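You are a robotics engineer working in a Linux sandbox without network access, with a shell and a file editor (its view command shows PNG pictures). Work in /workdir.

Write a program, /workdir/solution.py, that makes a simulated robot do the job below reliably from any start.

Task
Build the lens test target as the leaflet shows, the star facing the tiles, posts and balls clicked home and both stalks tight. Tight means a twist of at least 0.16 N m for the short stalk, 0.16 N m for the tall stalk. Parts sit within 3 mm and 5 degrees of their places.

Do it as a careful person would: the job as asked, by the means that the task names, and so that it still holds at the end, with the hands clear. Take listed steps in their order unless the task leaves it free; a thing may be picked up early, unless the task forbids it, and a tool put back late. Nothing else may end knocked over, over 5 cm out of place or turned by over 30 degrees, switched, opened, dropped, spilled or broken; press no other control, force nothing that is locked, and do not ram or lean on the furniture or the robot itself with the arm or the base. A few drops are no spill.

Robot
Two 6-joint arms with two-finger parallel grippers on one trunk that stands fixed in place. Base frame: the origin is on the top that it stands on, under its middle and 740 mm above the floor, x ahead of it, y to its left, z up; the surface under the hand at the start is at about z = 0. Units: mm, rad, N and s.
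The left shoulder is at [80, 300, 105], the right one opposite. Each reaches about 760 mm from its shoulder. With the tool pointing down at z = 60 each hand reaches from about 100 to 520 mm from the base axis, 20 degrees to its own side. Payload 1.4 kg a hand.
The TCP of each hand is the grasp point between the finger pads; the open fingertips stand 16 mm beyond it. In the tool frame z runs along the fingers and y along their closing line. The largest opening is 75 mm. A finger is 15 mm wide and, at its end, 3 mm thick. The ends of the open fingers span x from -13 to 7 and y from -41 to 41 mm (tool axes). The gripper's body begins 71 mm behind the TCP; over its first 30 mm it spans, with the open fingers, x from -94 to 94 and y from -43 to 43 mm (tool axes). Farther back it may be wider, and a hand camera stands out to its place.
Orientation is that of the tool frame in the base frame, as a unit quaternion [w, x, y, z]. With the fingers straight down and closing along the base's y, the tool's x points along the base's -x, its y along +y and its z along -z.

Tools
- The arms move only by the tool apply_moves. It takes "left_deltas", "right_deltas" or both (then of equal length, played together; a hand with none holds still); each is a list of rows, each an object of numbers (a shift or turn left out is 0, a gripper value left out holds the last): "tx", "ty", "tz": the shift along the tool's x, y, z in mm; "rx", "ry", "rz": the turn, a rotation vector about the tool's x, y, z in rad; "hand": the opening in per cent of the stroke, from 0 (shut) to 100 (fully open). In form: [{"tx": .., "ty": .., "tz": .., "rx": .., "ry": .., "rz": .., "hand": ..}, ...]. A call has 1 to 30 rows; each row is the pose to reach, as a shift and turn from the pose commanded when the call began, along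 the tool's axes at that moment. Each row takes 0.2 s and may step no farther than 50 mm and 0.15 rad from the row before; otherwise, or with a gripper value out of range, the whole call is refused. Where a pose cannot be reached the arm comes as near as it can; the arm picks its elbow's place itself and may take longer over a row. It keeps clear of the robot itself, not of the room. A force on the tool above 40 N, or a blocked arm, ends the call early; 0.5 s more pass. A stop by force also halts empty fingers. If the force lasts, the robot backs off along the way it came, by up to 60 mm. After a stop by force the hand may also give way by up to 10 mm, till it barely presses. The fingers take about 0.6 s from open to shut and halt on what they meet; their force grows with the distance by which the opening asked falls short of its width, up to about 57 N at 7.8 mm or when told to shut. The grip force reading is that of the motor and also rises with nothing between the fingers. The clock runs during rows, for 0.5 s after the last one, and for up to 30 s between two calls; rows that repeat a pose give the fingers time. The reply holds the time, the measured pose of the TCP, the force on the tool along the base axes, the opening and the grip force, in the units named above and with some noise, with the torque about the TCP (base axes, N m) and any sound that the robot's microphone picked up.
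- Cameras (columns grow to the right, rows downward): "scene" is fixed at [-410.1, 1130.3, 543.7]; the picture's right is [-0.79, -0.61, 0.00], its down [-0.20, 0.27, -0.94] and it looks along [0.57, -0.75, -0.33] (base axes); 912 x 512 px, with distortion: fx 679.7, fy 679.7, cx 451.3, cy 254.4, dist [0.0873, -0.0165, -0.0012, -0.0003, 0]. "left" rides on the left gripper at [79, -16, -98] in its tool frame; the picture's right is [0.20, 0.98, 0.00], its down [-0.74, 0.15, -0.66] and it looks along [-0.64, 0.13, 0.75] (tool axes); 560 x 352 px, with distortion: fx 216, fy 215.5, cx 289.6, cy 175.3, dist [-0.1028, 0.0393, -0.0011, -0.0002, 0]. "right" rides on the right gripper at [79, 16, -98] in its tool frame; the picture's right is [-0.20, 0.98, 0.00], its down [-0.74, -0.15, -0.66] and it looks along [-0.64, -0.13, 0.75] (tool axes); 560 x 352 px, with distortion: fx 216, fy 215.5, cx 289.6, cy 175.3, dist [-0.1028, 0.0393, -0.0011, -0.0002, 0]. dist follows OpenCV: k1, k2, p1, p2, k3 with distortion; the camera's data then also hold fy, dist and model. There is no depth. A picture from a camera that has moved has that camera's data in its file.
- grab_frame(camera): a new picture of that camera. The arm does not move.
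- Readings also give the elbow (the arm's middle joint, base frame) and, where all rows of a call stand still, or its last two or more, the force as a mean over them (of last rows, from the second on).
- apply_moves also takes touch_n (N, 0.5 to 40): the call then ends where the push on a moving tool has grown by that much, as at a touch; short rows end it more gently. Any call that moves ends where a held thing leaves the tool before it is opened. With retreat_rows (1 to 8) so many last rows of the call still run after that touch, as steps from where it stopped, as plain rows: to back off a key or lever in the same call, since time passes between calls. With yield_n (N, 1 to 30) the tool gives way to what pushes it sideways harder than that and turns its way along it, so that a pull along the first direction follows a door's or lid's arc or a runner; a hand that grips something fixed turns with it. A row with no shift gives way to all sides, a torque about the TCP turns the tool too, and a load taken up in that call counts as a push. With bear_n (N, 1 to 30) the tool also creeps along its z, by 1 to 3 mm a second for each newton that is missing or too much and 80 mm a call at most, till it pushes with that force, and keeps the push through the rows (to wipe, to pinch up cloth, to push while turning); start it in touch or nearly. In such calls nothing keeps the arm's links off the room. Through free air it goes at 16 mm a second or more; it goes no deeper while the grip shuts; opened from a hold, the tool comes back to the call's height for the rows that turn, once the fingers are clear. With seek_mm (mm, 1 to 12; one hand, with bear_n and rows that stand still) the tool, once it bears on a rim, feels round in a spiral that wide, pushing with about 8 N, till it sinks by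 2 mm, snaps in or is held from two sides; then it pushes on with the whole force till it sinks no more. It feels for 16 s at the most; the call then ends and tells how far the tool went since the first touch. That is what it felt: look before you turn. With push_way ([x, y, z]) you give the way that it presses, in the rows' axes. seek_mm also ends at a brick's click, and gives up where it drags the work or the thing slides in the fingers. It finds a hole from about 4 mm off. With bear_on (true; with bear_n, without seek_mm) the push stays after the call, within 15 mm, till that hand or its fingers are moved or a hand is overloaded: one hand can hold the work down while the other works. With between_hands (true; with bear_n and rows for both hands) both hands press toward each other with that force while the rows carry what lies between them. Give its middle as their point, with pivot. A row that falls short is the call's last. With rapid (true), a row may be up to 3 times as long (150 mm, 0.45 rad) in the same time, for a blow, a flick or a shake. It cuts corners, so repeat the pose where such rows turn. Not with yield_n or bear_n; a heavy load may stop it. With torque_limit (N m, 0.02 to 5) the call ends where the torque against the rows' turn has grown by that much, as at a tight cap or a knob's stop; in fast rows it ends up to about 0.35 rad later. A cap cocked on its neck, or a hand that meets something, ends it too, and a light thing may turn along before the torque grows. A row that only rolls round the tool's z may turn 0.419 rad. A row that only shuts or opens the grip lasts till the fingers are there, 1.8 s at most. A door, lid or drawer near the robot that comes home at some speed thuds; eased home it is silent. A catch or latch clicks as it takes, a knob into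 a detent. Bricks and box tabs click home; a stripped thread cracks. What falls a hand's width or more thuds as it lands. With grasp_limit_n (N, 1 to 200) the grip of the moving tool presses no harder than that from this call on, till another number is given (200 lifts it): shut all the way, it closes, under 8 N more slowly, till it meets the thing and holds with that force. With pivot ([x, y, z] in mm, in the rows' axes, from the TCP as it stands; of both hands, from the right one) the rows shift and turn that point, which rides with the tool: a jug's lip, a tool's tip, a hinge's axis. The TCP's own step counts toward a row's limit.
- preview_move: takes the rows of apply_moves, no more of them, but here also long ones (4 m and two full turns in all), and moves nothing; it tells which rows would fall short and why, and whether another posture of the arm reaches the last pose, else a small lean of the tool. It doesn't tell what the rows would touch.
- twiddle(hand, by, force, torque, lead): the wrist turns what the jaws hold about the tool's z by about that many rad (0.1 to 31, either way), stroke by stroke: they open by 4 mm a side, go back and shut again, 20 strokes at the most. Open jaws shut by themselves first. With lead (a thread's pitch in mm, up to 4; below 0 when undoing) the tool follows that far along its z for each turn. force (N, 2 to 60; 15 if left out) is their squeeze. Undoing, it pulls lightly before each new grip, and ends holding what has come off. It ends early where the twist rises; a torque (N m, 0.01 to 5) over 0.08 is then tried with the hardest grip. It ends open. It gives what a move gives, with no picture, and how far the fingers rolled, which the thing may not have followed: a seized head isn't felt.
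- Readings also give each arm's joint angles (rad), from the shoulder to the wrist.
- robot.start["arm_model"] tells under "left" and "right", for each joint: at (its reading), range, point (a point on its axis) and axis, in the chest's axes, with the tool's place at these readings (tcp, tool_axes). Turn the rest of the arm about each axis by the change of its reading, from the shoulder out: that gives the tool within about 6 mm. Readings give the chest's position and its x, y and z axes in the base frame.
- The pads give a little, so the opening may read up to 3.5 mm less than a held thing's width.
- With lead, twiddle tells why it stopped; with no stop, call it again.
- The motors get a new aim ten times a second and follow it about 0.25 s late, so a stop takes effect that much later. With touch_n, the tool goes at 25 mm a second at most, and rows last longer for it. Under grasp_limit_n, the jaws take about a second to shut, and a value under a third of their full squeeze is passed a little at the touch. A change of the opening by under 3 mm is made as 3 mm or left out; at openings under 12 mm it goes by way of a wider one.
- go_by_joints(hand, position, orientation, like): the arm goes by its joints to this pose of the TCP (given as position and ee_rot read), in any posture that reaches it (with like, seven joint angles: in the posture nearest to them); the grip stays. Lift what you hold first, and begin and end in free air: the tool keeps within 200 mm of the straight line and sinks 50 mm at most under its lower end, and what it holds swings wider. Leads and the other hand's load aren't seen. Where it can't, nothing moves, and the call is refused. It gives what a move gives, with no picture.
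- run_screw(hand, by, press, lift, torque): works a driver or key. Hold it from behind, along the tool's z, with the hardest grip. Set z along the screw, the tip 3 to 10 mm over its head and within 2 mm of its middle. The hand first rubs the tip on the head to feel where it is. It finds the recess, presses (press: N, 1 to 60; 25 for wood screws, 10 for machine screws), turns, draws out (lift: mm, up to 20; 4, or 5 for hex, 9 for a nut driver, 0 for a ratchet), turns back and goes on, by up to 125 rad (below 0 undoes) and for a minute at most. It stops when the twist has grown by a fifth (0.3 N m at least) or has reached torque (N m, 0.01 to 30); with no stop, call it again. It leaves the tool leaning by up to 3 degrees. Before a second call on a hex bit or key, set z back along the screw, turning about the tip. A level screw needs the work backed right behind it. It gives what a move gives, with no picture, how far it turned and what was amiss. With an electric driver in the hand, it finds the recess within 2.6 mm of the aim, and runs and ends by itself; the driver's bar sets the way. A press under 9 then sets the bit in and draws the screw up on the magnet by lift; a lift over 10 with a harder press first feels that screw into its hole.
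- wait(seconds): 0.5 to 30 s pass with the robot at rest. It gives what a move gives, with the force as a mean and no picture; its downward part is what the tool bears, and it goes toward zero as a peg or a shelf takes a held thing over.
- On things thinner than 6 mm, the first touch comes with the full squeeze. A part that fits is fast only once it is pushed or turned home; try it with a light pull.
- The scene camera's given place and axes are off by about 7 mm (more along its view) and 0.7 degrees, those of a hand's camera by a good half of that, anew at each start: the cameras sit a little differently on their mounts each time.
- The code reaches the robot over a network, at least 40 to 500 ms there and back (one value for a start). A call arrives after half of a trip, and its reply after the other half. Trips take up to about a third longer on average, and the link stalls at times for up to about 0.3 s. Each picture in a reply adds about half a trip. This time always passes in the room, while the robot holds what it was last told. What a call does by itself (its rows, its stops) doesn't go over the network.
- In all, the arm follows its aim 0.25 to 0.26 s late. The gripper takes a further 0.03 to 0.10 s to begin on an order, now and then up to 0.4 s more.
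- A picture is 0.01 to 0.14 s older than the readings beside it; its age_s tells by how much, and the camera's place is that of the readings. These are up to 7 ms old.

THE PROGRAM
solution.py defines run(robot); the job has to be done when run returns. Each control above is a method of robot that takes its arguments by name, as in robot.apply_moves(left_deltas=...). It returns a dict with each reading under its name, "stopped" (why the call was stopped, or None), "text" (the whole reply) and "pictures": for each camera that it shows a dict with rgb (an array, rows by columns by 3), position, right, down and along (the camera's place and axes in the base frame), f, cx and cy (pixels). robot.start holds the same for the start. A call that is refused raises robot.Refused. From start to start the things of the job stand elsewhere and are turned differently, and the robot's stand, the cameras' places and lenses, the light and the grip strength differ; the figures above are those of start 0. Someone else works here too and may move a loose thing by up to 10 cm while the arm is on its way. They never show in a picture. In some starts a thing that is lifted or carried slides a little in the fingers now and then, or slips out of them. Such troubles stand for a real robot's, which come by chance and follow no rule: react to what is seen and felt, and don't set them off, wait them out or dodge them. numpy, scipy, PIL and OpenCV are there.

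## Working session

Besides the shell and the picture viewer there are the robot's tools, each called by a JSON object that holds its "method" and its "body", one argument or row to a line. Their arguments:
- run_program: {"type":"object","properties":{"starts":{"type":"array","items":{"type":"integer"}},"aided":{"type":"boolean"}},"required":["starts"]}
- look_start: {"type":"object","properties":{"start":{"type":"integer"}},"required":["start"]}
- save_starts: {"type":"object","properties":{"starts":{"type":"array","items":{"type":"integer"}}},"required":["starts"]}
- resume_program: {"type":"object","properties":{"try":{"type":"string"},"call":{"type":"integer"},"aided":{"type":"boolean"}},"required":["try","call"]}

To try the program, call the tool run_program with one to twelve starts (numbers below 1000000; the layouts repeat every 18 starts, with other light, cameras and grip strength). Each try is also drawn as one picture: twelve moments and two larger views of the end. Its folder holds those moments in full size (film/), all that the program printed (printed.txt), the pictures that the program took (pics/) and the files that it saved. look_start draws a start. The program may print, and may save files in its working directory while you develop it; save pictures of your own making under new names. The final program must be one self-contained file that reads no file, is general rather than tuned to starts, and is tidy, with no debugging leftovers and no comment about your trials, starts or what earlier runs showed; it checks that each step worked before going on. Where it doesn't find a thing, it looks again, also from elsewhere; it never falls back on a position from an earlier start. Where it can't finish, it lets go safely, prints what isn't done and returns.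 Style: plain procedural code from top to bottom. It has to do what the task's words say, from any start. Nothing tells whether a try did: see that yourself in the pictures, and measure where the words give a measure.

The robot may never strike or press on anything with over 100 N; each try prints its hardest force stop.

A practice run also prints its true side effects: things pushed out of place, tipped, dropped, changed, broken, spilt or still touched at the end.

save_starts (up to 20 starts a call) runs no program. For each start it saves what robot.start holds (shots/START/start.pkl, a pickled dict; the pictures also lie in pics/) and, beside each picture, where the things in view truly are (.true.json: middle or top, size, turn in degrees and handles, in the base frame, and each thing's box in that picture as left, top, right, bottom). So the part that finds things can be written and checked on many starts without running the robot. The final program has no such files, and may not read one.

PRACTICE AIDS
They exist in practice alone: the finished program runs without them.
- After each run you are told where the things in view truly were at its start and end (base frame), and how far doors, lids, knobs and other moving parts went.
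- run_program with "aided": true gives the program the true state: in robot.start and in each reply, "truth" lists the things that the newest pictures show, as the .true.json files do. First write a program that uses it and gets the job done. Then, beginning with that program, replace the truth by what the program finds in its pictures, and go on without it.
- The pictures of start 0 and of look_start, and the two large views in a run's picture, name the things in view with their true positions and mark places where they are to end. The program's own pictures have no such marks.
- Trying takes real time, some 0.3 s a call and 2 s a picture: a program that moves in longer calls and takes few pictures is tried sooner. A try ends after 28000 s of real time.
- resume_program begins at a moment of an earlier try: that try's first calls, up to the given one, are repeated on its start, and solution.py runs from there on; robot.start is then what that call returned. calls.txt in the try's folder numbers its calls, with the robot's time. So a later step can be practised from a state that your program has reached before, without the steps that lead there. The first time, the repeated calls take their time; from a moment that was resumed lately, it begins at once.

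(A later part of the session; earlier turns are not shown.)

```bash
cd /workdir/src; cat 80_plan.py 82_hold.py
```

```text
# ---------------------------------------------------------------- choosing grips

# For each kind of part: how far above its seat it first meets the base or what stands on it.
ENTRY = {"tile": POCKET, "post": SOCKET_HEIGHT, "chart": POST_HEIGHT - GROOVE_FOOT, "rail": 13, "ramp": POCKET,
         "stalk": STUD_HEIGHT, "ball": 9}
HOVER, LIFT, STANDOFF = 12.0, 25.0, 40.0
LOOSE_GAP, WIDE_GAP, NARROW_GAP, RELEASE_GAP = 22.0, 16.0, 8.0, 7.0
CHART_DROPS = (0, 15, 30, 45)
# The cost of putting a part down just anywhere, to plan afresh from there.
DETOUR = 25.0


def pinches(azimuths, width, points, pitches, cost=0.0):
    """Grips that close across z on each point (x, y, z, how far along the fingers it lies, cost).
    At azimuth 0 they close along y; the fingers are pitched from straight down by each angle."""
    grips = []
    for azimuth, point, pitch, flip in itertools.product(azimuths, points, pitches, (0, np.pi)):
        rot = turn(azimuth * DEG * EZ) @ turn(pitch * DEG * EY) @ DOWN @ turn(flip * EZ)
        grips.append((pose(point[:3], rot) @ pose([1, 0, -point[3]]), width, cost + point[4] + (pitch / 70) ** 2))
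    return grips


def wedge_pinches():
    """Grips for a ramp that lies on its side, across its foot and its slope so far from where these would meet.
    The fingers' straight or slanted edges bear on them at full length."""
    half = SLOPE_ANGLE / 2
    middle = pose((-SLOPE[2, 3] / np.tan(SLOPE_ANGLE), 0, 0), turn(-half * EY))
    edges = pose((-6, 0, -3)), pose((-14.7, 0, -3)) @ spin(EZ, np.pi) @ spin(EY, -41.5 * DEG)
    return [(middle @ spin(EX, side * np.pi / 2) @ pose(far * EX) @ edge, 2 * far * np.tan(half), 2 + (95 - far) / 20)
            for side in (1, -1) for far in (65, 80, 95) for edge in edges]


def grip_list(part):
    steep = range(-90, 91, 15)
    if part.kind == "tile":
        return pinches((0, 90), 27.9, [(0, 0, 14.5, 11, 0), (0, 0, 12.5, 11, 0.3), (0, 0, 16, 10.5, 0.3)], range(-40, 41, 10))
    if part.kind == "post":
        points = [(0, 0, z, along, 0.3 * (z > 100) + (along - 3) / 5) for z in (108, 90, 70, 50) for along in (3, 11)]
        return pinches((0,), 19.8, points, steep, 0.2) + pinches((90,), 16, points, steep)
    if part.kind == "chart":
        points = [(0, y, z, 5, (y / 70) ** 2 + (90 - z) / 80) for y in range(-66, 67, 22) for z in (90, 70, 50, 25)]
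        return pinches((90,), 4, points, range(-110, 111, 10))
    if part.kind == "rail":
        points = [(0, y, z, 11, (y / 50) ** 2 + (z - 7) / 4) for y in range(-66, 67, 22) for z in (7, 9.5)]
        return pinches((90,), 20, points, range(-70, 71, 10))
    if part.kind == "ramp":
        points = [(10, 0, 28, 5, 0), (25, 0, 38, 5, 0.2), (-5, 0, 22, 7, 0.3), (36, 0, 46, 7, 0.8), (-25, 0, 15, 9, 0.8)]
        return pinches((0,), 35.8, points, range(-180, 180, 15)) + wedge_pinches()
    if part.kind == "stalk":
        top, across = part.form.high[2] - 9, [side * angle for side in (1, -1) for angle in range(30, 141, 10)]
        return (pinches((0, 90), 12.9, [(0, 0, z, 5, abs(top - 13 - z) / 30) for z in np.arange(top - 13, 31, -15)], (0,))
                + pinches((0,), 12.9, [(0, 0, z, along, (along - 8) / 8) for z in (29, top - 9) for along in (8, 11.5)], across)
                + pinches((0,), FOOT_WIDTH, [(0, 0, 7, 7, 0)], across))
    return pinches((0,), 37.9, [(0, 0, BALL_MIDDLE, 4, 0), (0, 0, BALL_MIDDLE, 9, 0.3)], range(-90, 91, 10))


def grips_of(part):
    """The part's grips as arrays: tool pose in the part's frame, width and cost."""
    if not hasattr(part, "grips"):
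        at, width, cost = (np.array(column) for column in zip(*grip_list(part)))
        keep = room(carry(at, BODY_SPHERES[:, :3]), BODY_SPHERES[:, 3], [(part.form, np.eye(4))]) > 8
        part.grips = Record(at=at[keep], width=width[keep], cost=cost[keep], ease=0.0)
    return part.grips


def backed(tool, distance):
    return tool @ pose(-distance * EZ)


def turned_alike(part, at):
    """The poses in which the part fills the same place."""
    return at @ spin(EZ, np.arange(part.turns) * 2 * np.pi / part.turns)


def strain(world, arm, part, stations, openings, ease=0.0):
    """The cost of visiting each row of tool poses at its opening; inf where that is impossible.
    With ease, so many mm less room are asked for."""
    joints, margin = joints_for(arm, stations)
    margin = margin.min(1)
    cost = np.where(margin > 0.04 - 0.015 * ease, 3 * np.clip(1 - margin / 0.25, 0, 1) ** 2, np.inf)
    others = obstacles_for(world, arm, part)[len(world.floors):]
    berth, wide = arm_shapes(world.arms[OTHER[arm.name]], BERTH), hand_spheres(arm.name, STROKE)
    zones = [(KEEP_OFF, pose(arm_foot(hand))) for hand in SIDE]

    def batches():
        for opening in np.unique(openings):
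            rows = np.flatnonzero(np.isfinite(cost) & (openings == opening))
            for first in range(0, len(rows), 100):
                yield rows[first:first + 100], hand_spheres(arm.name, opening)

    for rows, spheres in batches():
        low = room(carry(stations[rows, 0], spheres[:, :3]), spheres[:, 3] + 7 * (spheres[:, 3] > 10), world.floors, 4)
        cost[rows] += np.where(low > 0.3 - ease, 0.8 * (1 - low / 4) ** 2, np.inf)
    for rows, spheres in batches():
        side = arm_room(arm, joints[rows], spheres, others, 12).min(1)
        cost[rows] += np.where(side > 1 - ease / 2, 4 * (1 - side / 12) ** 3, np.inf)
        cost[rows] -= room(carry(stations[rows], spheres[:, :3]), spheres[:, 3], berth, 0).min(1).clip(-12) / 2
        cost[rows] += (12 - room(carry(stations[rows], wide[:, :3]), wide[:, 3], zones, 12).min(1)) ** 2 / 24
    return cost


def cheapest(costs, poses):
    """For each grip, the least of its costs over several poses, and that pose."""
    best = costs.argmin(0)
    return costs[best, np.arange(costs.shape[1])], poses[best]


def pick_poses(world, part, at, loosely):
    """The poses that grips may assume for a part that lies so, and their costs. Closing fingers true up a slight twist."""
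    if part.form.round_z and tilt(at) < 0.3:
        return turned_alike(part, at)[::2], 0
    if part.form.round_z:
        at = at @ spin(EZ, np.arctan2(-at[2, 1], -at[2, 0]))
    if part.kind == "chart":
        return at @ spin(EY, np.array([0, -2, -4]) * DEG), np.array([0, 0.5, 1.5])
    if not loosely:
        return at[None], 0
    most, middle = (0.9, BALL_MIDDLE * EZ) if part.kind == "ball" else (0.6, part.form.centre)
    shares = np.linspace(0.15, 1, 80)
    return at @ pose(middle, turn(most * shares[:, None] * unit(world.dice.normal(size=(80, 3))))) @ pose(-middle), 7 * shares ** 2


def pick_costs(world, arm, part, at, spare, loosely=False):
    """For each grip: the cost of taking the part with the fingers so much wider than it, and the pose that this assumes."""
    grips, (poses, extra) = grips_of(part), pick_poses(world, part, at, loosely)
    tools = (poses[:, None] @ grips.at).reshape(-1, 4, 4)
    stations = np.stack([tools, backed(tools, 15), backed(tools, STANDOFF), shifted(tools, LIFT * EZ)], 1)
    costs = strain(world, arm, part, stations, np.tile(grips.width + spare, len(poses)))
    costs += 6 * tools[:, 2, 1] ** 2 + 0.5 * (1 + tools[:, 2, 2]) + (spare < WIDE_GAP)
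    for hand, tool in part.shunned:
        costs += 4 * (hand == arm.name) * np.exp(-((gap(tools, tool) / [40, 40, 40, 0.4, 0.4, 0.4]) ** 2).sum(1))
    return cheapest(costs.reshape(len(poses), -1) + np.reshape(extra, (-1, 1)), poses)


def put_costs(world, arm, part, grips, poses, hover):
    """For each of the poses and each grip: the cost of lowering the part there from so high, and leaving it."""
    tools = (poses[:, None] @ grips.at).reshape(-1, 4, 4)
    hover = np.repeat(hover * np.ones(len(poses)), len(grips.at))[:, None] * EZ
    stations = np.stack([tools, shifted(tools, hover / 2), shifted(tools, hover), backed(tools, 30)], 1)
    return strain(world, arm, part, stations, np.tile(grips.width + RELEASE_GAP, len(poses)), grips.ease).reshape(len(poses), -1)


def seat_costs(world, arm, part, grips):
    """For each grip: the cost of seating the part, and the pose in which it is let go.
    A stalk also needs room to turn, and a ball's neck should be in the camera's clear sight."""
    seats, drops = turned_alike(part, world.base @ part.seat), np.array(CHART_DROPS if part.kind == "chart" else [0])
    seats = shifted(seats, drops[:, None] * EZ)
    usable = (grips.at[:, 2, 2] < -0.99) | (part.kind != "stalk")
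    costs = np.full((len(seats), len(usable)), np.inf)
    if usable.any():
        chosen = Record(at=grips.at[usable], width=grips.width[usable], ease=grips.ease)
        costs[:, usable] = put_costs(world, arm, part, chosen, seats, ENTRY[part.kind] + HOVER - drops)
    if part.kind == "stalk":
        costs = costs + sum(np.roll(costs, turns, 0).clip(0, 2) for turns in (1, 2, 3))
    if part.kind == "ball":
        cameras = carry(seats[:, None] @ grips.at, arm.mount[:3, 3])[..., None, :]
        sights = cameras + np.linspace(0, 0.7, 6)[:, None] * (seats[0, :3, 3] + HOVER * EZ - cameras)
        costs = costs + 3 - room(sights, np.linspace(35, 8, 6), loose_things(world, part), 9).clip(0) / 3
        costs = costs + np.interp(unit(carry(grips.at, arm.mount[:3, 3]) - BALL_MIDDLE * EZ)[:, 2], (0.6, 0.87), (0, 5))
    return cheapest(costs + drops[:, None] / 12 + grips.cost, seats)


def free_spots(world, part, rest):
    """Poses on the open mat or table in which the part could be put down, in random order."""
    others, lying = world.fixtures + known_things(world, part), resting(part.form, rest)
    for _ in range(1500):
        place = np.r_[world.dice.uniform((150, -450), (480, 450)), 0]
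        at = pose(place + floor_at(world, place) * EZ, turn(world.dice.uniform(0, 2 * np.pi) * EZ)) @ lying
        spheres = part_spheres(part.form, at)
        round_it = (spheres[:, None, :3] + ring(8, 0, count=4)).reshape(-1, 3)
        if np.ptp(floor_at(world, round_it)) == 0 and room(spheres[None, :, :3], spheres[:, 3], others)[0] > 20:
            yield at


def standoff(part, grip):
    """How far a hand has to draw back from a grip to be clear of the part."""
    backs = np.arange(STANDOFF, 131, 10)
    fingertips = carry(backed(grip, backs[:, None]), FINGER_SPHERES[:, :3])
    return backs[np.argmax(room(fingertips, FINGER_SPHERES[:, 3], [(part.form, np.eye(4))], 12))]


def hands_apart(arms, grips, widths):
    """The gap between two hands at two grips of a part, also while they come and go."""
    hands = [hand_spheres(arm.name, width + WIDE_GAP) for arm, width in zip(arms, widths)]
    near, far = ([carry(backed(grip, back), hand[:, :3]) for hand, grip in zip(hands, grips)] for back in (0, 25))
    return min((cdist(one, two) - hands[0][:, 3:] - hands[1][:, 3]).min() for one, two in (near, (near[0], far[1]), (far[0], near[1])))


def meeting(world, part, arms, grips):
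    """A pose in the air in which one hand can pass the part on to the other, and its cost."""
    places = world.dice.uniform((200, -150, 170), (400, 150, 330), (4000, 3))
    poses = pose(places, Rotation.random(len(places), random_state=world.dice).as_matrix()) @ pose(-part.form.centre)
    solved = [joints_for(arm, np.stack([poses @ grip, backed(poses @ grip, standoff(part, grip))], 1)) for arm, grip in zip(arms, grips)]
    margin = np.min([margins.min(1) for _, margins in solved], 0)
    for index in np.argsort(-margin)[:min(12, (margin > 0.1).sum())]:
        rows = [joints[index] for joints, _ in solved]
        gaps = [arm_room(arm, joints, hand_spheres(arm.name, 40, (part.form, inverse(grip))), obstacles_for(world, arm, part)[:-2])
                for arm, joints, grip in zip(arms, rows, grips)]
        if np.min(gaps) >= 25 and cdist(*[link_centres(arm.name, joints[0]) for arm, joints in zip(arms, rows)]).min() > 150:
            return 3 * np.clip(1 - margin[index] / 0.25, 0, 1) ** 2, poses[index]
    return np.inf, None


def best_meeting(world, part, giver, firsts, totals, bound):
    """The cheapest hand-over that costs less than a bound, if any. totals: the costs of each first grip with each of the part's."""
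    arms, best = (giver, world.arms[OTHER[giver.name]]), Record(cost=bound, at=None)
    tries = 16
    for first, second in zip(*np.unravel_index(np.argsort(totals, None)[:2500], totals.shape)):
        if not totals[first, second] < best.cost or not tries:
            break
        grips = (firsts.at[first], part.grips.at[second])
        clear = hands_apart(arms, grips, (firsts.width[first], part.grips.width[second]))
        if clear > 8:
            cost, at = meeting(world, part, arms, grips)
            cost, tries = cost + totals[first, second] + max(0, 20 - clear) / 6, tries - 1
            if cost < best.cost:
                best = Record(cost=cost, at=at, first=first, second=second)
    return best if best.at is not None else None


def best_way(world, part, loosely):
    """The cheapest way to take a part: straight to its seat, by the other hand, or by a spot on the table.
    Any part but a ball sits askew in a loose grip, and then goes by the table."""
    arms, grips, spares = list(world.arms.values()), grips_of(part), (LOOSE_GAP,) if loosely else (WIDE_GAP, NARROW_GAP)
    picks = [[pick_costs(world, arm, part, part.at, spare, loosely) for spare in spares] for arm in arms]
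    costs = np.array([[cost for cost, _ in row] for row in picks])
    takes, seats = costs.min(1), np.array([seat_costs(world, arm, part, grips)[0] for arm in arms])
    askew = loosely and part.kind != "ball"

    def way(cost, which, grip, spot=None, passing=None):
        spare = costs[which, :, grip].argmin()
        twist = inverse(part.at) @ picks[which][spare][1][grip]
        return Record(cost=cost, arm=arms[which], grip=twist @ grips.at[grip], width=grips.width[grip],
                      opening=grips.width[grip] + spares[spare], standoff=STANDOFF, spot=spot, passing=passing, askew=askew,
                      grasp=inverse(twist @ grips.at[grip] if part.kind == "ball" else grips.at[grip]))

    def lowest(totals):
        return (totals.min(), *np.unravel_index(totals.argmin(), totals.shape))

    best = way(*lowest(takes + (DETOUR if askew else seats.clip(None, DETOUR))))
    for which in () if loosely or part.kind in ("tile", "ball") else range(2):
        totals = (takes[which] + grips.cost / 2)[:, None] + seats[1 - which] + 3.5
        passing = best_meeting(world, part, arms[which], grips, totals, best.cost)
        best = way(passing.cost, which, passing.first, passing=passing) if passing else best
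    for at in itertools.islice(free_spots(world, part, part.rests[0]), 0 if part.kind == "chart" else 30):
        if best.cost < takes.min() + 6:
            break
        rests = np.array([pick_costs(world, arm, part, at, WIDE_GAP)[0] for arm in arms])
        cost, which, grip = lowest(takes + rests + grips.cost + 4 + (rests + seats).min())
        if cost < best.cost:
            best = way(cost, which, grip, spot=at)
    return best


def at_rest(world):
    """The world as it is when both arms are parked."""
    arms = {hand: Record(**dict(vars(arm), joints=mirrored(hand, PARKED))) for hand, arm in world.arms.items()}
    return Record(**dict(vars(world), arms=arms))


def plan_for(world, part):
    plan = best_way(at_rest(world), part, False)
    for enough in () if part.kind in ("chart", "rail") else (14, 18, 22, 26):
        if plan.cost > enough:
            plan = min(plan, best_way(at_rest(world), part, True), key=lambda way: way.cost)
    if not np.isfinite(plan.cost):
        part.lost, part.last = True, part.at[:3, 3]
        raise Failed(f"no grip reaches the {part.name}")
    plan.arm = world.arms[plan.arm.name]
    return plan
# ---------------------------------------------------------------- seeing what a hand holds

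def nearest_alike(part, at, other):
    """Of the poses in which the part fills the same place, the one that is turned most like another."""
    if part.form.round_z:
        return pose(at[:3, 3], swing(other[:3, 2], at[:3, 2]) @ other[:3, :3])
    poses = turned_alike(part, at)
    return poses[np.linalg.norm(gap(poses, other)[:, 3:], axis=1).argmin()]


def slides_of(part, tool, at):
    """Poses to which a held part may have swung or slid between the pads: near ones and far ones."""
    down = tool[:3, :3] @ unit(0.01 * EZ - tool[2, :3] * [1, 0, 1])
    hinge = pose(carry(at, BALL_MIDDLE * EZ) if part.kind == "ball" else tool[:3, 3])
    swung = hinge @ spin(tool[:3, 1], np.array([0, -7, 7, -20, 20, -35, 35, -50, 50]) * DEG) @ inverse(hinge) @ at
    far = swung[3:] if part.kind == "ball" else [shifted(start, slide * down) for start in swung[:3] for slide in (14, 20, 26)]
    return [*swung[:3], *(shifted(at, slide * down) for slide in (-4, 4, 9))], far


def fit_held(world, arm, views, tool):
    """Finds how the part sits in the fingers of a hand at this tool pose, also if it has slid there.
    The hand's own camera sees the chart edge on, which is too little to tell a slide."""
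    part, screens, expected = arm.load, known_things(world), tool @ arm.taken
    result = fit_print(views, tool @ arm.grasp, screens) if part.kind == "chart" else None
    if result: trace("print", result.support, result.count, gap(result.at, tool @ arm.grasp) / [1, 1, 1, DEG, DEG, DEG])  # dev
    if result and result.support > 0.7:
        arm.grasp = arm.taken = inverse(tool) @ result.at
        return
    axes = np.kron(np.eye(2), tool[:3, :3])
    held = axes @ belief((2, 0.5, 2), (1, 3, 1)) @ axes.T if len(views) > 1 else belief(0.5, 0.6)
    result = fit_shape(part.form, tool @ arm.grasp, views, (4, 3, 2, 2), held, expected, screens)
    free = axes @ belief((5, 0.5, 5), (25, 25, 25) if part.kind == "ball" else (1, 10, 1)) @ axes.T
    nears, fars = slides_of(part, tool, expected)
    slid = fits(part.form, nears, views, (7, 5, 3, 2), free, expected, screens) if part.kind != "chart" or len(views) > 1 else result
    if part.kind not in ("tile", "chart"):
        far = fits(part.form, fars, views, (7, 5, 3, 2), free, None, screens)
        trace("far", far.support, gap(far.at, expected) / [1, 1, 1, DEG, DEG, DEG])  # dev
        slid = far if far.support > slid.support + 0.08 else slid
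    trace("in hand", result.support, result.count, gap(result.at, expected) / [1, 1, 1, DEG, DEG, DEG], "free", slid.support, gap(slid.at, expected) / [1, 1, 1, DEG, DEG, DEG], view=views[0], items=[(part.form, slid.at), (part.form, result.at)])  # dev
    if slid.support > max(result.support + 0.03 if len(views) > 1 else result.support * 1.15 + 0.08, 0.3):
        result, arm.taken = slid, inverse(tool) @ slid.at
        trace("SLID")  # dev
    arm.grasp = inverse(tool) @ result.at


def gauge(world):
    """The base with the posts and stalks that stand in it."""
    standing = [part for part in world.parts if part.placed and part.kind in ("post", "stalk")]
    solids = BASE.solids + [moved(piece, part.seat[:3, 3]) for part in standing for piece in part.form.solids]
    return shape(solids, BASE.rims), [(part.form, part.at) for part in world.parts if part.at is not None and part not in standing]


def fit_gauge(world, view):
    """Fits the base in a view: near where the arm's readings put it and, failing that, as if it had been pushed aside."""
    form, screens = gauge(world)
    screens += [(arm.load.form, held_pose(arm)) for arm in world.arms.values() if arm.load]
    middle = world.base @ pose(form.centre)
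    lever = carried_over(middle[:3, 3] - view.at[:3, 3])
    doubt = lever @ np.linalg.inv(belief(2, 0.5)) @ lever.T
    result = fit_shape(form, world.base, [view], (6, 4, 3, 2, 2), np.linalg.inv(doubt), None, screens)
    for enough, spread, count in ((0.65, doubt, 10), (0.5, doubt + np.diag([8, 8, 0, 0, 0, 2.5 * DEG]) ** 2, 30)):
        if result.support < enough and (result.count > 150 or spread is doubt):
            starts = nudge(middle, world.dice.multivariate_normal(np.zeros(6), 1.5 * spread, count)) @ pose(-form.centre)
            again = fits(form, [result.at, *starts], [view], (6, 4, 3, 2, 2), np.linalg.inv(spread), world.base, screens)
            result = again if spread is doubt or again.support > 0.55 else result
    trace("base", result.support, result.count, gap(result.at, world.base) / [1, 1, 1, DEG, DEG, DEG], view=view, items=[(form, result.at)])  # dev
    return result


def move_base(world, views, slide):
    """Slides the base and what stands in it. The mat and what lies on it go along, if the views show that."""
    trace("BASE MOVED", slide / [1, 1, 1, DEG, DEG, DEG])  # dev
    change = nudge(world.base, slide * [1, 1, 0, 0, 0, 1]) @ inverse(world.base)
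    stayed, went = (fit_shape(MAT, at, views, (3, 2), belief(1, 0.2), None, [(BASE, change @ world.base)]).support
                    for at in (world.mat, change @ world.mat))
    for part in world.parts:
        if part.at is not None and (part.placed or went > stayed and floor_at(world, part.at[:3, 3]) > 0):
            part.at = change @ part.at
    world.base, world.mat = change @ world.base, change @ world.mat if went > stayed else world.mat
    world.floors = floors_of(world)


def find_base(world):
    """Looks for the base anew after it went astray."""
    views = look_round(world, carry(world.base, 30 * EZ))
    starts = nudge(guess_base(views), world.dice.normal(size=(40, 6)) * [7, 7, 0, 0, 0, 3 * DEG])
    result = fits(gauge(world)[0], [world.base, *starts], views, (10, 7, 5, 3, 2), belief((15, 15, 0.5), (0.1, 0.1, 6)))
    trace("find base", result.support)  # dev
    if result.support < 0.4:
        raise Failed("the base is nowhere to be seen")
    move_base(world, views, gap(result.at, world.base))
    world.astray = False


def anchor_views(world, views):
    """Corrects the views' poses by where they show the base, and gives the first one's correction.
    The arms' calibration learns from them."""
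    results = [fit_gauge(world, view) for view in views]
    if any(result.count > 200 for result in results) and all(result.support < 0.36 for result in results):
        world.astray = True
        raise Failed("the base is not where it was")
    good = [(view, result) for view, result in zip(views, results) if result.support > 0.55 and result.count > 120]
    slide = np.median([gap(result.at, world.base) for _, result in good] or [np.zeros(6)], 0)
    if np.linalg.norm(slide * [1, 1, 0, 0, 0, 150]) > 4.5:
        move_base(world, views, slide)
    for view, result in good:
        sightings = world.arms[view.hand].sightings
        if all(np.abs(old.joints - view.joints).max() > 0.15 for old in sightings):
            sightings.append(Record(joints=view.joints, play=view.play, base=world.base, seen=inverse(view.at) @ result.at,
                                    noise=np.linalg.inv(result.info + belief(15, 3))))
    patches = [world.base @ inverse(result.at) if result.support > 0.3 else np.eye(4) for result in results]
    for view, patch in zip(views, patches):
        view.at, view.screens[0] = patch @ view.at, (view.screens[0][0], patch @ view.screens[0][1])
    return patches[0] if views else np.eye(4)
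```

```bash
cd /workdir/src; cat 88_finish.py 90_run.py
```

```text
# ---------------------------------------------------------------- checking a part and making it fast

def sits_home(world, part, views):
    """Whether the views show the part in its place; None if they show too little of that place."""
    seat, screens = nearest_alike(part, world.base @ part.seat, part.at), known_things(world, part)

    def near(at):
        miss = gap(at @ pose(part.form.centre), nearest_alike(part, seat, at) @ pose(part.form.centre))
        trace("miss", part.name, miss / [1, 1, 1, DEG, DEG, DEG])  # dev
        return np.linalg.norm(miss[:3]) < 3 and np.linalg.norm(miss[3:]) < 5 * DEG

    if part.kind == "chart":
        seen = fit_print(views, seat, screens)
        if seen: trace("seated", part.name, seen.support, seen.count, view=views[0], items=[(part.form, seen.at)])  # dev
        return seen and bool(seen.support > 0.5 and near(seen.at))
    home = fit_shape(part.form, seat, views, (3, 2, 2), belief(0.6, 0.8), None, screens, 0.5)
    if home.count < 25:
        return None
    starts = [home.at] + [nudge(seat, (x, y, ENTRY[part.kind], 0, 0, 0)) for x, y in ((0, 0), (3, 3), (3, -3), (-3, 3), (-3, -3))]
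    free = fits(part.form, starts, views, (6, 4, 3, 2), belief(4, 7), None, screens)
    trace("seated", part.name, home.support, home.count, "free", free.support, view=views[0], items=[(part.form, free.at), (part.form, home.at)])  # dev
    return bool(home.support > 0.48 and (near(free.at) or home.support > (0.75 if len(views) > 2 else 0.9) * free.support))


def check_seated(world, part, views):
    """Makes sure from these anchored views, or in doubt from new ones all round, that a part sits in its place.
    Else it counts as lying loose somewhere near."""
    for _ in range(2):
        if views and sits_home(world, part, views):
            return
        views = look_round(world, part.at[:3, 3])
        anchor_views(world, views)
    if sits_home(world, part, views) is False:
        part.placed, part.lost, part.last = False, True, part.at[:3, 3]
        raise Failed(f"the {part.name} does not sit in its place")


def approach(world, part, paths, stations, opening):
    """Brings the better hand up to the best of several paths of tool poses, given in the frame of a part on the base.
    Gives that arm, and that path as the arm's readings have it."""
    arms = list(world.arms.values())
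    costs = np.array([strain(at_rest(world), arm, part, part.at @ stations, np.full(len(paths), opening)) for arm in arms])
    costs += 3 * (1 + paths[:, 0, 2, 2]) + world.dice.uniform(0, 0.2, costs.shape)
    which, best = np.unravel_index(costs.argmin(), costs.shape)
    trace("approach", arms[which].name, costs.min(), paths[best, 0, :3, 2])  # dev
    if not np.isfinite(costs.min()):
        raise Failed(f"no hand gets at the {part.name}")
    park(world, arms[1 - which])
    travel(world, arms[which], joints_for(arms[which], backed(part.at @ paths[best, 0], STANDOFF))[0], opening)
    patch = anchor_views(world, [snap(world, arms[which])])
    return arms[which], inverse(patch) @ part.at @ paths[best]


def push_home(world, part):
    """Presses a post or a ball from above with the fingertips, one on each side of its top, till it clicks."""
    top = (POST_HEIGHT if part.kind == "post" else BALL_MIDDLE + 18) * EZ
    grips = np.array([grip[0] for grip in pinches((0,), 0, [(*top, 14.6, 0)], range(-30, 31, 10))])
    paths = (turned_alike(part, np.eye(4))[:, None] @ grips).reshape(-1, 1, 4, 4)
    arm, (tool,) = approach(world, part, paths, np.concatenate([paths, backed(paths, STANDOFF)], 1), 12)
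    snaps = world.snaps
    glide(world, arm, shifted(tool, 6 * EZ))
    settle(world, arm, shifted(tool, 6 * EZ), 1.4)
    glide(world, arm, tool, 3)
    press(world, arm, tool, carry(tool, (-1, 0, 14.6)), range(4, 37, 4))
    drive_to(world, arm, shifted(tool, 25 * EZ), 12)
    part.fast = world.snaps > snaps
    if not part.fast:
        check_seated(world, part, [])
        raise Failed(f"the {part.name} does not click home")


def tighten(world, part):
    """Takes a stalk by its knurled foot and turns it in small steps, till the twist shows that it is tight.
    A stroke with open fingers tells how much of that twist is the joints' friction."""
    grips = np.array([grip[0] for grip in pinches(np.arange(0, 360, 7.5), FOOT_WIDTH, [(0, 0, 9, 9, 0)], range(0, 46, 5))])
    grips = grips[room(carry(grips, BODY_SPHERES[:, :3]), BODY_SPHERES[:, 3], [(part.form, np.eye(4))]) > 8]
    paths, opening = spin(EZ, -np.arange(8) * 3 * DEG) @ grips[:, None], FOOT_WIDTH + 11
    marks = paths[:, [0, 3, 7]]
    arm, path = approach(world, part, paths, np.concatenate([marks, backed(marks, 18), backed(marks, STANDOFF)], 1), opening)
    rows = joints_for(arm, path)[0]
    pinch(world, arm, path[0], FOOT_WIDTH, part.name)
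    set_fingers(world, arm, opening)
    idle = np.mean([drive(world, arm, row, 2)[arm.name + "_moment"][2] for row in rows[:5]][2:])
    for stroke in range(20):
        retrace(world, arm, rows[::-2])
        drive(world, arm, rows[0], 2)
        set_fingers(world, arm, 0)
        twists = []
        while len(twists) < len(rows) - 1 and max(twists, default=0) < 2 * TIGHT:
            twists.append(drive(world, arm, rows[1 + len(twists)], 2)[arm.name + "_moment"][2] - idle)
        set_fingers(world, arm, opening)
        trace("twists", idle, np.array(twists) * 100)  # dev
        part.fast = max(twists) >= 2 * TIGHT or stroke > 1 and np.median(twists) > 1.25 * TIGHT
        if part.fast:
            break
    glide(world, arm, backed(tool_now(arm), 30))
    if not part.fast:
        raise Failed(f"the {part.name} does not get tight")
    print(f"The {part.name} took a twist of {max(twists):.2f} N m.")


# ---------------------------------------------------------------- the job

FASTENINGS = {"post": push_home, "ball": push_home, "stalk": tighten}


def holder_of(world, part):
    return next((arm for arm in world.arms.values() if arm.load is part), None)


def move_part(world, part):
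    """Takes a part one stage on: into its seat, or to where it can be gripped for that.
    A part that is still held after a mishap gets a new grip: the chart from the other hand, any other on the table."""
    for arm in world.arms.values():
        calibrate(arm)
    arm, spot = holder_of(world, part), None
    afresh = arm is not None
    if not afresh:
        if part.at is None or part.lost:
            find(world, part)
        plan = plan_for(world, part)
        trace("PLAN", part.name, plan.arm.name, plan.cost, "spot" if plan.spot is not None else "meet" if plan.passing else "direct", plan.grip[:3, 3], plan.grip[:3, 2])  # dev
        take(world, part, plan)
        arm, spot, afresh = hand_over(world, plan.arm, plan.passing) if plan.passing else plan.arm, plan.spot, plan.askew
    elif part.kind == "chart":
        check_hold(world, arm, call_witness(world, arm))
        arm, afresh = hand_over(world, arm, new_meeting(world, arm)), False
    (cost,), (seat,) = seat_costs(at_rest(world), arm, part, holding(arm))
    park(world, world.arms[OTHER[arm.name]])
    if afresh or spot is not None or not np.isfinite(cost):
        if part.kind != "chart":
            set_down(world, arm, spot)
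        return
    (screw_on if part.kind == "stalk" else insert)(world, arm, seat)
    let_go(world, arm)
    part.placed, part.at, part.lost = True, nearest_alike(part, world.base @ part.seat, seat), False
    if not part.fast:
        views = [snap(world, one) for one in world.arms.values() if one is arm or not is_parked(one)]
        anchor_views(world, views)
        check_seated(world, part, views)


def build_in(world, part):
    """Puts a part in its place and makes it fast, starting over after each mishap."""
    for _ in range(14):
        _save(world, part.name)  # dev
        try:
            if world.astray and not holder_of(world, part):
                find_base(world)
            if not part.placed:
                move_part(world, part)
            if part.placed and not part.fast and part.kind in FASTENINGS:
                FASTENINGS[part.kind](world, part)
            if part.placed:
                return
        except world.mishaps as trouble:
            print(f"While working on the {part.name}: {trouble}.")
            trace("TROUBLE", part.name, trouble)  # dev
    raise Failed(f"the {part.name} could not be put in")


def survey(world):
    """Finds the base and the parts."""
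    raise_hands(world)
    views = [view for arm in world.arms.values() for view in tour(world, arm)]
    park(world, world.arms["right"])
    take_stock(world, views)
    take_stock_again(world, views + [view for hand in ("right", "left") for view in study_base(world, world.arms[hand])])
    for part in world.parts:
        with contextlib.suppress(Failed):
            if part.at is None:
                find(world, part)


def stand_clear(world):
    """Puts down whatever the hands still hold and parks both arms."""
    for arm in world.arms.values():
        with contextlib.suppress(*world.mishaps):
            if arm.load:
                set_down(world, arm, None)
        with contextlib.suppress(*world.mishaps):
            park(world, arm)


def inspect(world):
    """Looks at the finished target from all round, and tells whether the parts that only rest in it are still there."""
    views = look_round(world, carry(world.base, 30 * EZ))
    anchor_views(world, views)
    for part in world.parts:
        if not part.fast:
            with contextlib.suppress(Failed):
                check_seated(world, part, views)
    return all(part.placed for part in world.parts)


def run(robot):
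    world = new_world(robot)
    try:
        survey(world)
        for _ in range(2):
            for part in world.parts:
                build_in(world, part)
            if inspect(world):
                break
    except world.mishaps as trouble:
        print(f"Stopped: {trouble}.")
    stand_clear(world)
    missing = [part.name for part in world.parts if not part.placed or part.kind in FASTENINGS and not part.fast]
    print("Not done: " + ", ".join(missing) + "." if missing else "The lens test target is built.")
```

```bash
cd /workdir/src; cat 10_geometry.py 30_shapes.py 32_parts.py
```

```text
"""Builds the lens test target: tiles, posts, star chart, rail, ramp, stalks and balls, in the leaflet's order.

Poses are 4x4 matrices, lengths are in mm and angles in rad. The hand cameras fit edge models of the
parts; the target base serves as the gauge against which the soft arms' readings are corrected.
"""
import contextlib
import functools
import itertools
from types import SimpleNamespace as Record

import cv2
import numpy as np
from scipy.spatial import ConvexHull
from scipy.spatial.distance import cdist
from scipy.spatial.transform import Rotation

DEG = np.pi / 180
EX, EY, EZ = np.eye(3)
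SIDE = {"left": 1, "right": -1}
OTHER = {"left": "right", "right": "left"}


class Failed(Exception):
    """A step did not work; the text says why."""


class NoWay(Failed):
    """An arm has no clear way to a pose, or was held up on it."""


# ---------------------------------------------------------------- poses

def unit(v):
    return v / (np.linalg.norm(v, axis=-1, keepdims=True) + 1e-12)


def turn(rotvec):
    """Rotation matrices of rotation vectors."""
    rotvec = np.asarray(rotvec, float)
    return Rotation.from_rotvec(rotvec.reshape(-1, 3)).as_matrix().reshape(rotvec.shape[:-1] + (3, 3))


def pose(place=(0, 0, 0), rot=np.eye(3)):
    place = np.asarray(place, float)
    out = np.zeros(np.broadcast_shapes(place.shape[:-1], rot.shape[:-2]) + (4, 4))
    out[..., :3, :3], out[..., :3, 3], out[..., 3, 3] = rot, place, 1
    return out


def spin(axis, angle):
    """Poses turned about an axis through the origin."""
    return pose(rot=turn(np.multiply.outer(angle, axis)))


def inverse(at):
    rot = np.swapaxes(at[..., :3, :3], -1, -2)
    return pose(-(rot @ at[..., :3, 3:])[..., 0], rot)


def carry(at, points):
    """Points given in the frame of a pose, in the outer frame."""
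    points = np.asarray(points, float)
    shift = at[..., :3, 3] if points.ndim == 1 else at[..., None, :3, 3]
    return points @ np.swapaxes(at[..., :3, :3], -1, -2) + shift


def nudge(at, step):
    """A pose shifted by step[:3] and turned about its own origin by step[3:], both in outer axes."""
    step = np.asarray(step, float)
    return pose(at[..., :3, 3] + step[..., :3], turn(step[..., 3:]) @ at[..., :3, :3])


def gap(goal, at):
    """The step that nudges one pose onto another."""
    rot = goal[..., :3, :3] @ np.swapaxes(at[..., :3, :3], -1, -2)
    rotvec = Rotation.from_matrix(rot.reshape(-1, 3, 3)).as_rotvec().reshape(rot.shape[:-2] + (3,))
    return np.concatenate([goal[..., :3, 3] - at[..., :3, 3], rotvec], -1)


def shifted(at, shift):
    return pose(shift) @ at


def swing(start, end):
    """The smallest rotation that takes one direction to another."""
    axis = np.cross(unit(start), unit(end))
    angle = np.arctan2(np.linalg.norm(axis, axis=-1), (unit(start) * unit(end)).sum(-1))
    return turn(unit(axis) * angle[..., None])


def tilt(at):
    return np.arccos(np.clip(at[..., 2, 2], -1, 1))


# ---------------------------------------------------------------- arm kinematics

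JOINT_LOW = np.array([-2.58, -1.535, 0.035, -1.535, -1.535, -2.059])
JOINT_HIGH = np.array([2.58, 2.059, 3.054, 1.535, 1.535, 2.059])
WRIST_TO_TCP = np.array([44.0, 0.0, 166.3])
DOWN = np.diag([-1.0, 1.0, -1.0])


def arm_foot(hand):
    return np.array([60.0, 300.0 * SIDE[hand], 0.0])


def arm_chain(hand, joints):
    """Tool pose, and a point and the axis of each joint."""
    yaw, pitch = joints[..., :1], np.cumsum(joints[..., 1:4], -1)[..., None]
    out, across = np.cos(yaw) * EX + np.sin(yaw) * EY, np.cos(yaw) * EY - np.sin(yaw) * EX
    along = np.sin(pitch) * out[..., None, :] + np.cos(pitch) * EZ
    above = np.sin(pitch) * EZ - np.cos(pitch) * out[..., None, :]
    foot = arm_foot(hand) + 105 * EZ + 0 * out
    shoulder = foot + 20 * out
    elbow = shoulder + 264 * along[..., 0, :]
    knuckle = elbow + 245 * along[..., 1, :] + 60 * above[..., 1, :]
    wrist = knuckle + 74 * along[..., 2, :]
    rot = np.stack([above[..., 2, :], across, -along[..., 2, :]], -1)
    rot = rot @ turn(joints[..., 4:5] * EX) @ turn(joints[..., 5:] * EZ) @ DOWN
    points = np.stack([foot, shoulder, elbow, knuckle, wrist, wrist], -2)
    axes = np.stack([EZ + 0 * out, across, across, across, above[..., 2, :], -rot[..., 2]], -2)
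    return pose(wrist + rot @ WRIST_TO_TCP, rot), points, axes


def arm_solve(hand, tool):
    """Joints for tool poses, and how far they keep from their ends (below 0: out of reach)."""
    wrist = carry(tool, -WRIST_TO_TCP) - arm_foot(hand) - 105 * EZ
    yaw = np.arctan2(wrist[..., 1], wrist[..., 0])
    rot = turn(-yaw[..., None] * EZ) @ tool[..., :3, :3] @ DOWN
    pitch = np.arctan2(rot[..., 0, 2], rot[..., 2, 2])
    out = np.hypot(wrist[..., 0], wrist[..., 1]) - 20 + 74 * np.sin(pitch)
    up = wrist[..., 2] + 74 * np.cos(pitch)
    fore = np.hypot(245, 60)
    stretch = (out ** 2 + up ** 2 - 264 ** 2 - fore ** 2) / (2 * 264 * fore)
    bend = np.arccos(np.clip(stretch, -1, 1))
    shoulder = np.arctan2(out, up) - np.arctan2(fore * np.sin(bend), 264 + fore * np.cos(bend))
    elbow = bend + np.arctan2(60, 245)
    joints = np.stack([yaw, shoulder, elbow, (pitch - shoulder - elbow) % (2 * np.pi) - np.pi,
                       np.arcsin(np.clip(-rot[..., 1, 2], -1, 1)), np.arctan2(rot[..., 1, 0], rot[..., 1, 1])], -1)
    margin = np.minimum(joints - JOINT_LOW, JOINT_HIGH - joints).min(-1)
    return joints, np.minimum(margin, np.minimum(0.4 * (bend - 0.3), 0.5 * (1.35 - np.abs(joints[..., 4]))))


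def read_joints(hand, reply):
    angle, side = reply[hand + "_joint angles"], SIDE[hand]
    coarse = np.array([-side * angle[0], angle[1], angle[3], angle[4], side * (angle[5] - np.pi / 2), side * angle[6]])
    tool = arm_chain(hand, coarse)[0]
    tool[:3, 3] = reply[hand + "_position"]
    fine = arm_solve(hand, tool)[0]
    return fine if np.abs(fine - coarse).max() < 0.01 else coarse


# The readings' errors: offset of the arm's foot (6), of the joints (6) and of the gripper (6),
# sag of each joint under its load (6) and play of the first joint (1).
FAULT_SPREAD = np.r_[8, 8, 3, np.array([0.5, 1, 1, 1, 0.8, 0.8, 2, 2, 2.5]) * DEG, 1.5, 1.5, 1.5,
                     np.array([0.4, 0.4, 0.4, 0.01, 0.1, 0.15, 0.6, 0.7, 0.01, 0.12]) * DEG]


def joint_loads(hand, joints):
    """Rough gravity torques on the joints in N m."""
    tool, points, axes = arm_chain(hand, joints)
    centres = np.concatenate([(points[..., 1:4, :] + points[..., 2:5, :]) / 2,
                              carry(tool, [[-44, 0, -160], [-30, 0, -90]])], -2)
    weights = np.triu(np.ones((6, 5)), -1) * np.array([1.5, 1.0, 0.45, 0.4, 0.7]) * 9.81e-3
    lever = weights @ centres - weights.sum(1)[:, None] * points
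    return (np.cross(lever, -EZ) * axes).sum(-1)


def joint_faults(arm, joints, play):
    return arm.fault[6:12] + arm.fault[18:24] * joint_loads(arm.name, joints) + arm.fault[24] * play * np.eye(6)[0]


def mounts(arm):
    """The corrections of the arm's foot (outer frame) and of its gripper (tool frame)."""
    foot = pose(arm_foot(arm.name))
    return nudge(foot, arm.fault[:6]) @ inverse(foot), nudge(np.eye(4), arm.fault[12:18])


def true_tool(arm, joints, play=0.0):
    """Where the tool truly is at these joint readings."""
    foot, gripper = mounts(arm)
    return foot @ arm_chain(arm.name, joints + joint_faults(arm, joints, play))[0] @ gripper


def joints_for(arm, tool, play=0.0):
    """The joint readings that truly give these tool poses, and their margin."""
    foot, gripper = mounts(arm)
    joints, margin = arm_solve(arm.name, inverse(foot) @ tool @ inverse(gripper))
    joints = joints - joint_faults(arm, joints, play)
    return joints, np.minimum(margin, np.minimum(joints - JOINT_LOW, JOINT_HIGH - joints).min(-1))


def fault_slopes(arm, joints, play, point):
    """How the true pose at a point on the hand changes with each of the faults."""
    tool, points, axes = arm_chain(arm.name, joints + joint_faults(arm, joints, play))

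    def hinge(origin, axis):
        return np.hstack([np.cross(axis, point - origin), axis])

    def slide(axis):
        return np.hstack([axis, 0 * axis])

    own, rows = tool[:3, :3].T, hinge(points, axes)
    return np.vstack([slide(np.eye(3)), hinge(arm_foot(arm.name), np.eye(3)), rows, slide(own), hinge(tool[:3, 3], own),
                      rows * joint_loads(arm.name, joints)[:, None], rows[:1] * play]).T




# ---------------------------------------------------------------- the gripper

def camera_mount(hand):
    side = SIDE[hand]
    along = unit(np.array([-0.643, 0.1335 * side, 0.7542]))
    right = unit(np.cross(along, EZ))
    return pose([78.6, -16.3 * side, -98], np.array([right, np.cross(along, right), along]).T)


BLADE = [(6, -0.2, 15), (6, 2.7, 15), (-7.4, -0.2, 13.9), (-7.4, 2.7, 13.9), (6, -0.2, -11.8), (6, 7.5, -11.8),
         (6, 3.3, -61.9), (6, 7.5, -61.9), (-74.4, 3.7, -61.9), (-74.4, 7.7, -61.9)]
WEDGE = [(6, 7.5, -11.8), (6, 5.5, -11.8), (-14, 1.8, -11.8), (6, 25.2, -54.1), (-50, 24.2, -54.1)]


@functools.lru_cache(maxsize=None)
def fingers_at(hand, tenths):
    solids = [block((-85, -5), (-45, 45), (-90, -70), spacing=None)]
    for side in (1, -1):
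        carriage = side == SIDE[hand]
        z, y = (-64, 22.5) if carriage else (-61.9, 25.1)
        pieces = [BLADE, WEDGE + [(6, y, z), (6, 4.3, z), (-62, 3.8, z), (-62, 25.1, z)]]
        if carriage:
            pieces.append(list(itertools.product((6.5, -40), (-35.4, y), (z, -70))))
        solids += [solid((np.array(corners) + tenths / 20 * EY) * [1, side, 1], shade=1) for corners in pieces]
    for piece in solids:
        piece.edges[:, 12] = 0
    return shape(solids, silhouette=True)


def fingers(hand, width):
    """The fingers' shape in the tool frame at an opening."""
    return fingers_at(hand, round(10 * width))


# ---------------------------------------------------------------- the parts and their seats on the base

BASE_TOP, MAT_TOP, POCKET = 28.0, 8.0, 7.0
TILE_ROWS = (("black", "grey", "white"), ("yellow", "purple", "teal"), ("blue", "green", "red"))
TILE_PLACES = {colour: (18 - 46 * row, 46 * column - 46) for row, colours in enumerate(TILE_ROWS)
               for column, colour in enumerate(colours)}
SOCKETS = {"right": (80, -85), "left": (80, 85)}
STUDS = {"short": (-68, 112.6), "tall": (5, 112.6)}
STALK_HEIGHTS = {"short": 45.0, "tall": 80.0}
RAMP_PLACE = (-35, -114)
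FOOT_WIDTH, THREAD_LEAD_IN, TIGHT = 25.6, 6.5, 0.16
SOCKET_HEIGHT, STUD_HEIGHT, POST_HEIGHT, GROOVE_FOOT, BALL_MIDDLE = 12.0, 10.0, 118.0, 14.0, 26.4

# Mean and spread of brightness, redness, blueness and roughness (see tints).
COLOURS = {
    "mat": ((0, 0, 0, 0), (0.35, 0.025, 0.03, 0.03)),
    "table": ((-0.1, 0.14, -0.19, 0), (0.35, 0.035, 0.045, 0.03)),
    "white": ((0.18, -0.04, 0.11, 0.02), (0.2, 0.04, 0.05, 0.06)),
    "grey": ((-0.45, -0.04, 0.13, 0.02), (0.25, 0.04, 0.06, 0.05)),
    "black": ((-1.4, -0.02, 0.09, 0.08), (0.45, 0.08, 0.13, 0.12)),
    "yellow": ((-0.15, 0.13, -1.4, 0.02), (0.4, 0.08, 0.35, 0.08)),
    "purple": ((-0.9, 0.62, 0.82, 0.04), (0.4, 0.2, 0.25, 0.1)),
    "teal": ((-0.25, -1.15, 0.19, 0.03), (0.4, 0.35, 0.15, 0.1)),
    "blue": ((-0.85, -0.33, 0.85, 0.04), (0.4, 0.18, 0.25, 0.1)),
    "green": ((-0.35, -0.78, -0.53, 0.03), (0.4, 0.25, 0.2, 0.1)),
    "red": ((-1.1, 1.08, 0.05, 0.04), (0.4, 0.25, 0.18, 0.1)),
    "orange": ((-0.45, 0.59, -0.55, 0.03), (0.35, 0.1, 0.2, 0.08)),
    "walnut": ((-0.85, 0.28, -0.35, 0.03), (0.35, 0.08, 0.12, 0.06)),
    "brass": ((-0.5, 0.23, -0.95, 0.08), (0.45, 0.08, 0.3, 0.08)),
    "steel": ((-0.5, 0, 0.02, 0.06), (0.3, 0.04, 0.05, 0.06)),
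    "mirror": ((-0.38, 0.01, 0.03, 0.11), (0.35, 0.06, 0.1, 0.04)),
    "scale": ((0.12, -0.03, 0.09, 0.07), (0.35, 0.05, 0.07, 0.08)),
    "print": ((-0.35, -0.02, 0.08, 0.09), (0.3, 0.03, 0.04, 0.07)),
}

BASE = shape([block((-100, 100), (-150, 150), (-16.3, 0), 0.4, spacing=6, shade=1)]
             + [block((x - 12.3, x + 12.3), (y - 14.4, y + 14.4), (0, SOCKET_HEIGHT), 0.5, spacing=4) for x, y in SOCKETS.values()]
             + [drum([(0, 2.9), (STUD_HEIGHT, 2.9)], place) for place in STUDS.values()],
             [rim(oblong(x, y, 0, 29.4, 29.4), POCKET) for x, y in TILE_PLACES.values()]
             + [rim(oblong(*RAMP_PLACE, 0, 101.3, 37.3), POCKET)]
             + [rim(oblong(x, y, SOCKET_HEIGHT, 16.9, 21), SOCKET_HEIGHT) for x, y in SOCKETS.values()])
MAT = shape([block((-185, 135), (-420, 420), (-BASE_TOP, MAT_TOP - BASE_TOP), spacing=8)])
LEAFLET = shape([solid([(x + 0.28 * z, y, z - BASE_TOP) for x in (143, 260) for y in (-205, 205) for z in (0, 285)], spacing=500)])
# The parts lie within so many mm of the mat's middle. Other things may lie beyond that.
WORKPLACE = 570
OUTSKIRTS = shape([block((-200, 400), y, (-BASE_TOP, 60), spacing=5000) for y in ((-1200, -WORKPLACE), (WORKPLACE, 1200))])
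TABLE = shape([block((-2000, 2000), (-2000, 2000), (-500, 0), spacing=5000)])
HOLDER_PLACES = {"right post": (40, -265), "left post": (40, -200), "star chart": (102, -270)}
HOLDERS = shape([block((x - a, x + a), (y - b, y + b), (MAT.high[2], MAT.high[2] + height), 0.4)
                 for (x, y), (a, b, height) in zip(HOLDER_PLACES.values(), [(14, 15.5, 11.5)] * 2 + [(7.5, 87.5, 14)])])

TILES = {colour: shape([block((-13.95, 13.95), (-13.95, 13.95), (0, 17.9), 0.8, colour=colour)]) for colour in TILE_PLACES}
POST = shape([block(x, (-9.9, 9.9), (0, POST_HEIGHT), 0.4, spacing=4, colour="steel") for x in ((2.65, 8), (-8, -2.65))]
             + [block((-3, 3), (-4.8, 4.8), (0, POST_HEIGHT - 0.1), spacing=8, colour="steel"),
                drum([(POST_HEIGHT - 1, 3), (129.3, 3), (130.8, 1.8)])])
# The chart's face as it is seen, from its middle, and the black patches on it: the star's spokes and the broader bars.
FACE = pose((-2, 0, 51), np.array([-EY, EZ, -EX]).T)
INK = ([carry(spin(EZ, -spoke * 15 * DEG), np.array([(9.5, 0, 0), (9.42, -1.24, 0), (43.5, -5.73, 0), (43.9, 0, 0)]))
        for spoke in range(24)]
       + [oblong(x, y, 0, 20.7, width) for x in (-56.25, 56.25)
          for y, width in ((39, 4.9), (27.7, 4.9), (16.8, 3.9), (7.8, 3.9), (-0.7, 2.9), (-7.5, 2.9))])
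CHART = shape([block((-2, 2), (-79, 79), (0, 102), 0.4, spacing=3, colour="print")], [mark(carry(FACE, patch), -1, 6) for patch in INK])
RAIL = shape([block((-10, 10), (-100, 100), (0, 12), 0.5, spacing=3, colour="orange")],
             [rim(ring(3.7, 12, (0, y), 16), 12) for y in (-85, 85)])
SLOPE_ANGLE = np.arctan(0.503)
SLOPE = pose((0, 0, 43.2), turn(-SLOPE_ANGLE * EY))
RAMP = shape([prism([(-49.9, 0), (49.9, 0), (49.9, 68.2), (-49.9, 18)], 18.05, spacing=3),
              prism([(-49, 0), (49, 0), (49, 45), (-49, 2)], 17.8, spacing=None, colour="walnut"),
              prism([(-49, 18), (-47, 15), (49, 63), (49, 67)], 15, spacing=None, colour="scale")],
             [mark(carry(SLOPE, oblong(0.5, 0, 0.4, 109.3, 32.6)), 1)]
             + [mark(carry(SLOPE, oblong(0.5 + 25.05 * line, -7, 0.4, 1.25, 14)), -1) for line in range(-2, 3)])
STALKS = {kind: shape([drum([(0, 12.8), (14, 12.8)], bevel=0.5, colour=colour), drum([(13, 6.45), (top, 6.45)], colour=colour),
                       drum([(top - 1, 3), (top + 7.7, 3), (top + 8.9, 2)])], round_z=True)
          for (kind, top), colour in zip(STALK_HEIGHTS.items(), ("brass", "black"))}
BALLS = {colour: shape([globe(BALL_MIDDLE * EZ, 18.95, colour), drum([(0, 9), (14, 9)], colour="black")], round_z=True)
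         for colour in ("mirror", "grey")}


def new_part(kind, name, form, seat, rests, turns):
    """seat: its pose on the base. rests: the tilts (rotation vectors in degrees) in which it can lie.
    turns: in how many ways about z it fits its seat."""
    return Record(kind=kind, name=name, form=form, seat=pose(seat), rests=pose(rot=turn(np.array(rests) * DEG)), turns=turns,
                  at=None, score=0.0, last=None, hint=None, lost=False, shunned=[], placed=False, fast=False)


def new_parts():
    """The parts in the order of the leaflet."""
    upright, over_x, over_y = (0, 0, 0), (90, 0, 0), (0, 90, 0)
    parts = [new_part("tile", colour + " tile", TILES[colour], (x, y, -POCKET), [upright, over_x], 4)
             for colour, (x, y) in TILE_PLACES.items()]
    parts += [new_part("post", side + " post", POST, (x, y, 0), [over_y, over_x], 2) for side, (x, y) in SOCKETS.items()]
    x = SOCKETS["left"][0]
    parts += [new_part("chart", "star chart", CHART, (x, 0, GROOVE_FOOT), [upright], 1),
              new_part("rail", "rail", RAIL, (x, 0, POST_HEIGHT), [upright, over_y], 2),
              new_part("ramp", "ramp", RAMP, (*RAMP_PLACE, -POCKET),
                       [upright, over_x, (-90, 0, 0), over_y, (0, SLOPE_ANGLE / DEG - 180, 0)], 1)]
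    parts += [new_part("stalk", kind + " stalk", STALKS[kind], (x, y, 0), [upright, (0, lying, 0)], 24)
              for (kind, (x, y)), lying in zip(STUDS.items(), (101.5, 95.5))]
    parts += [new_part("ball", colour + " ball", BALLS[colour], (*STUDS[kind], STALK_HEIGHTS[kind]), [(0, 77, 0), upright], 24)
              for colour, kind in zip(BALLS, STUDS)]
    return parts
```

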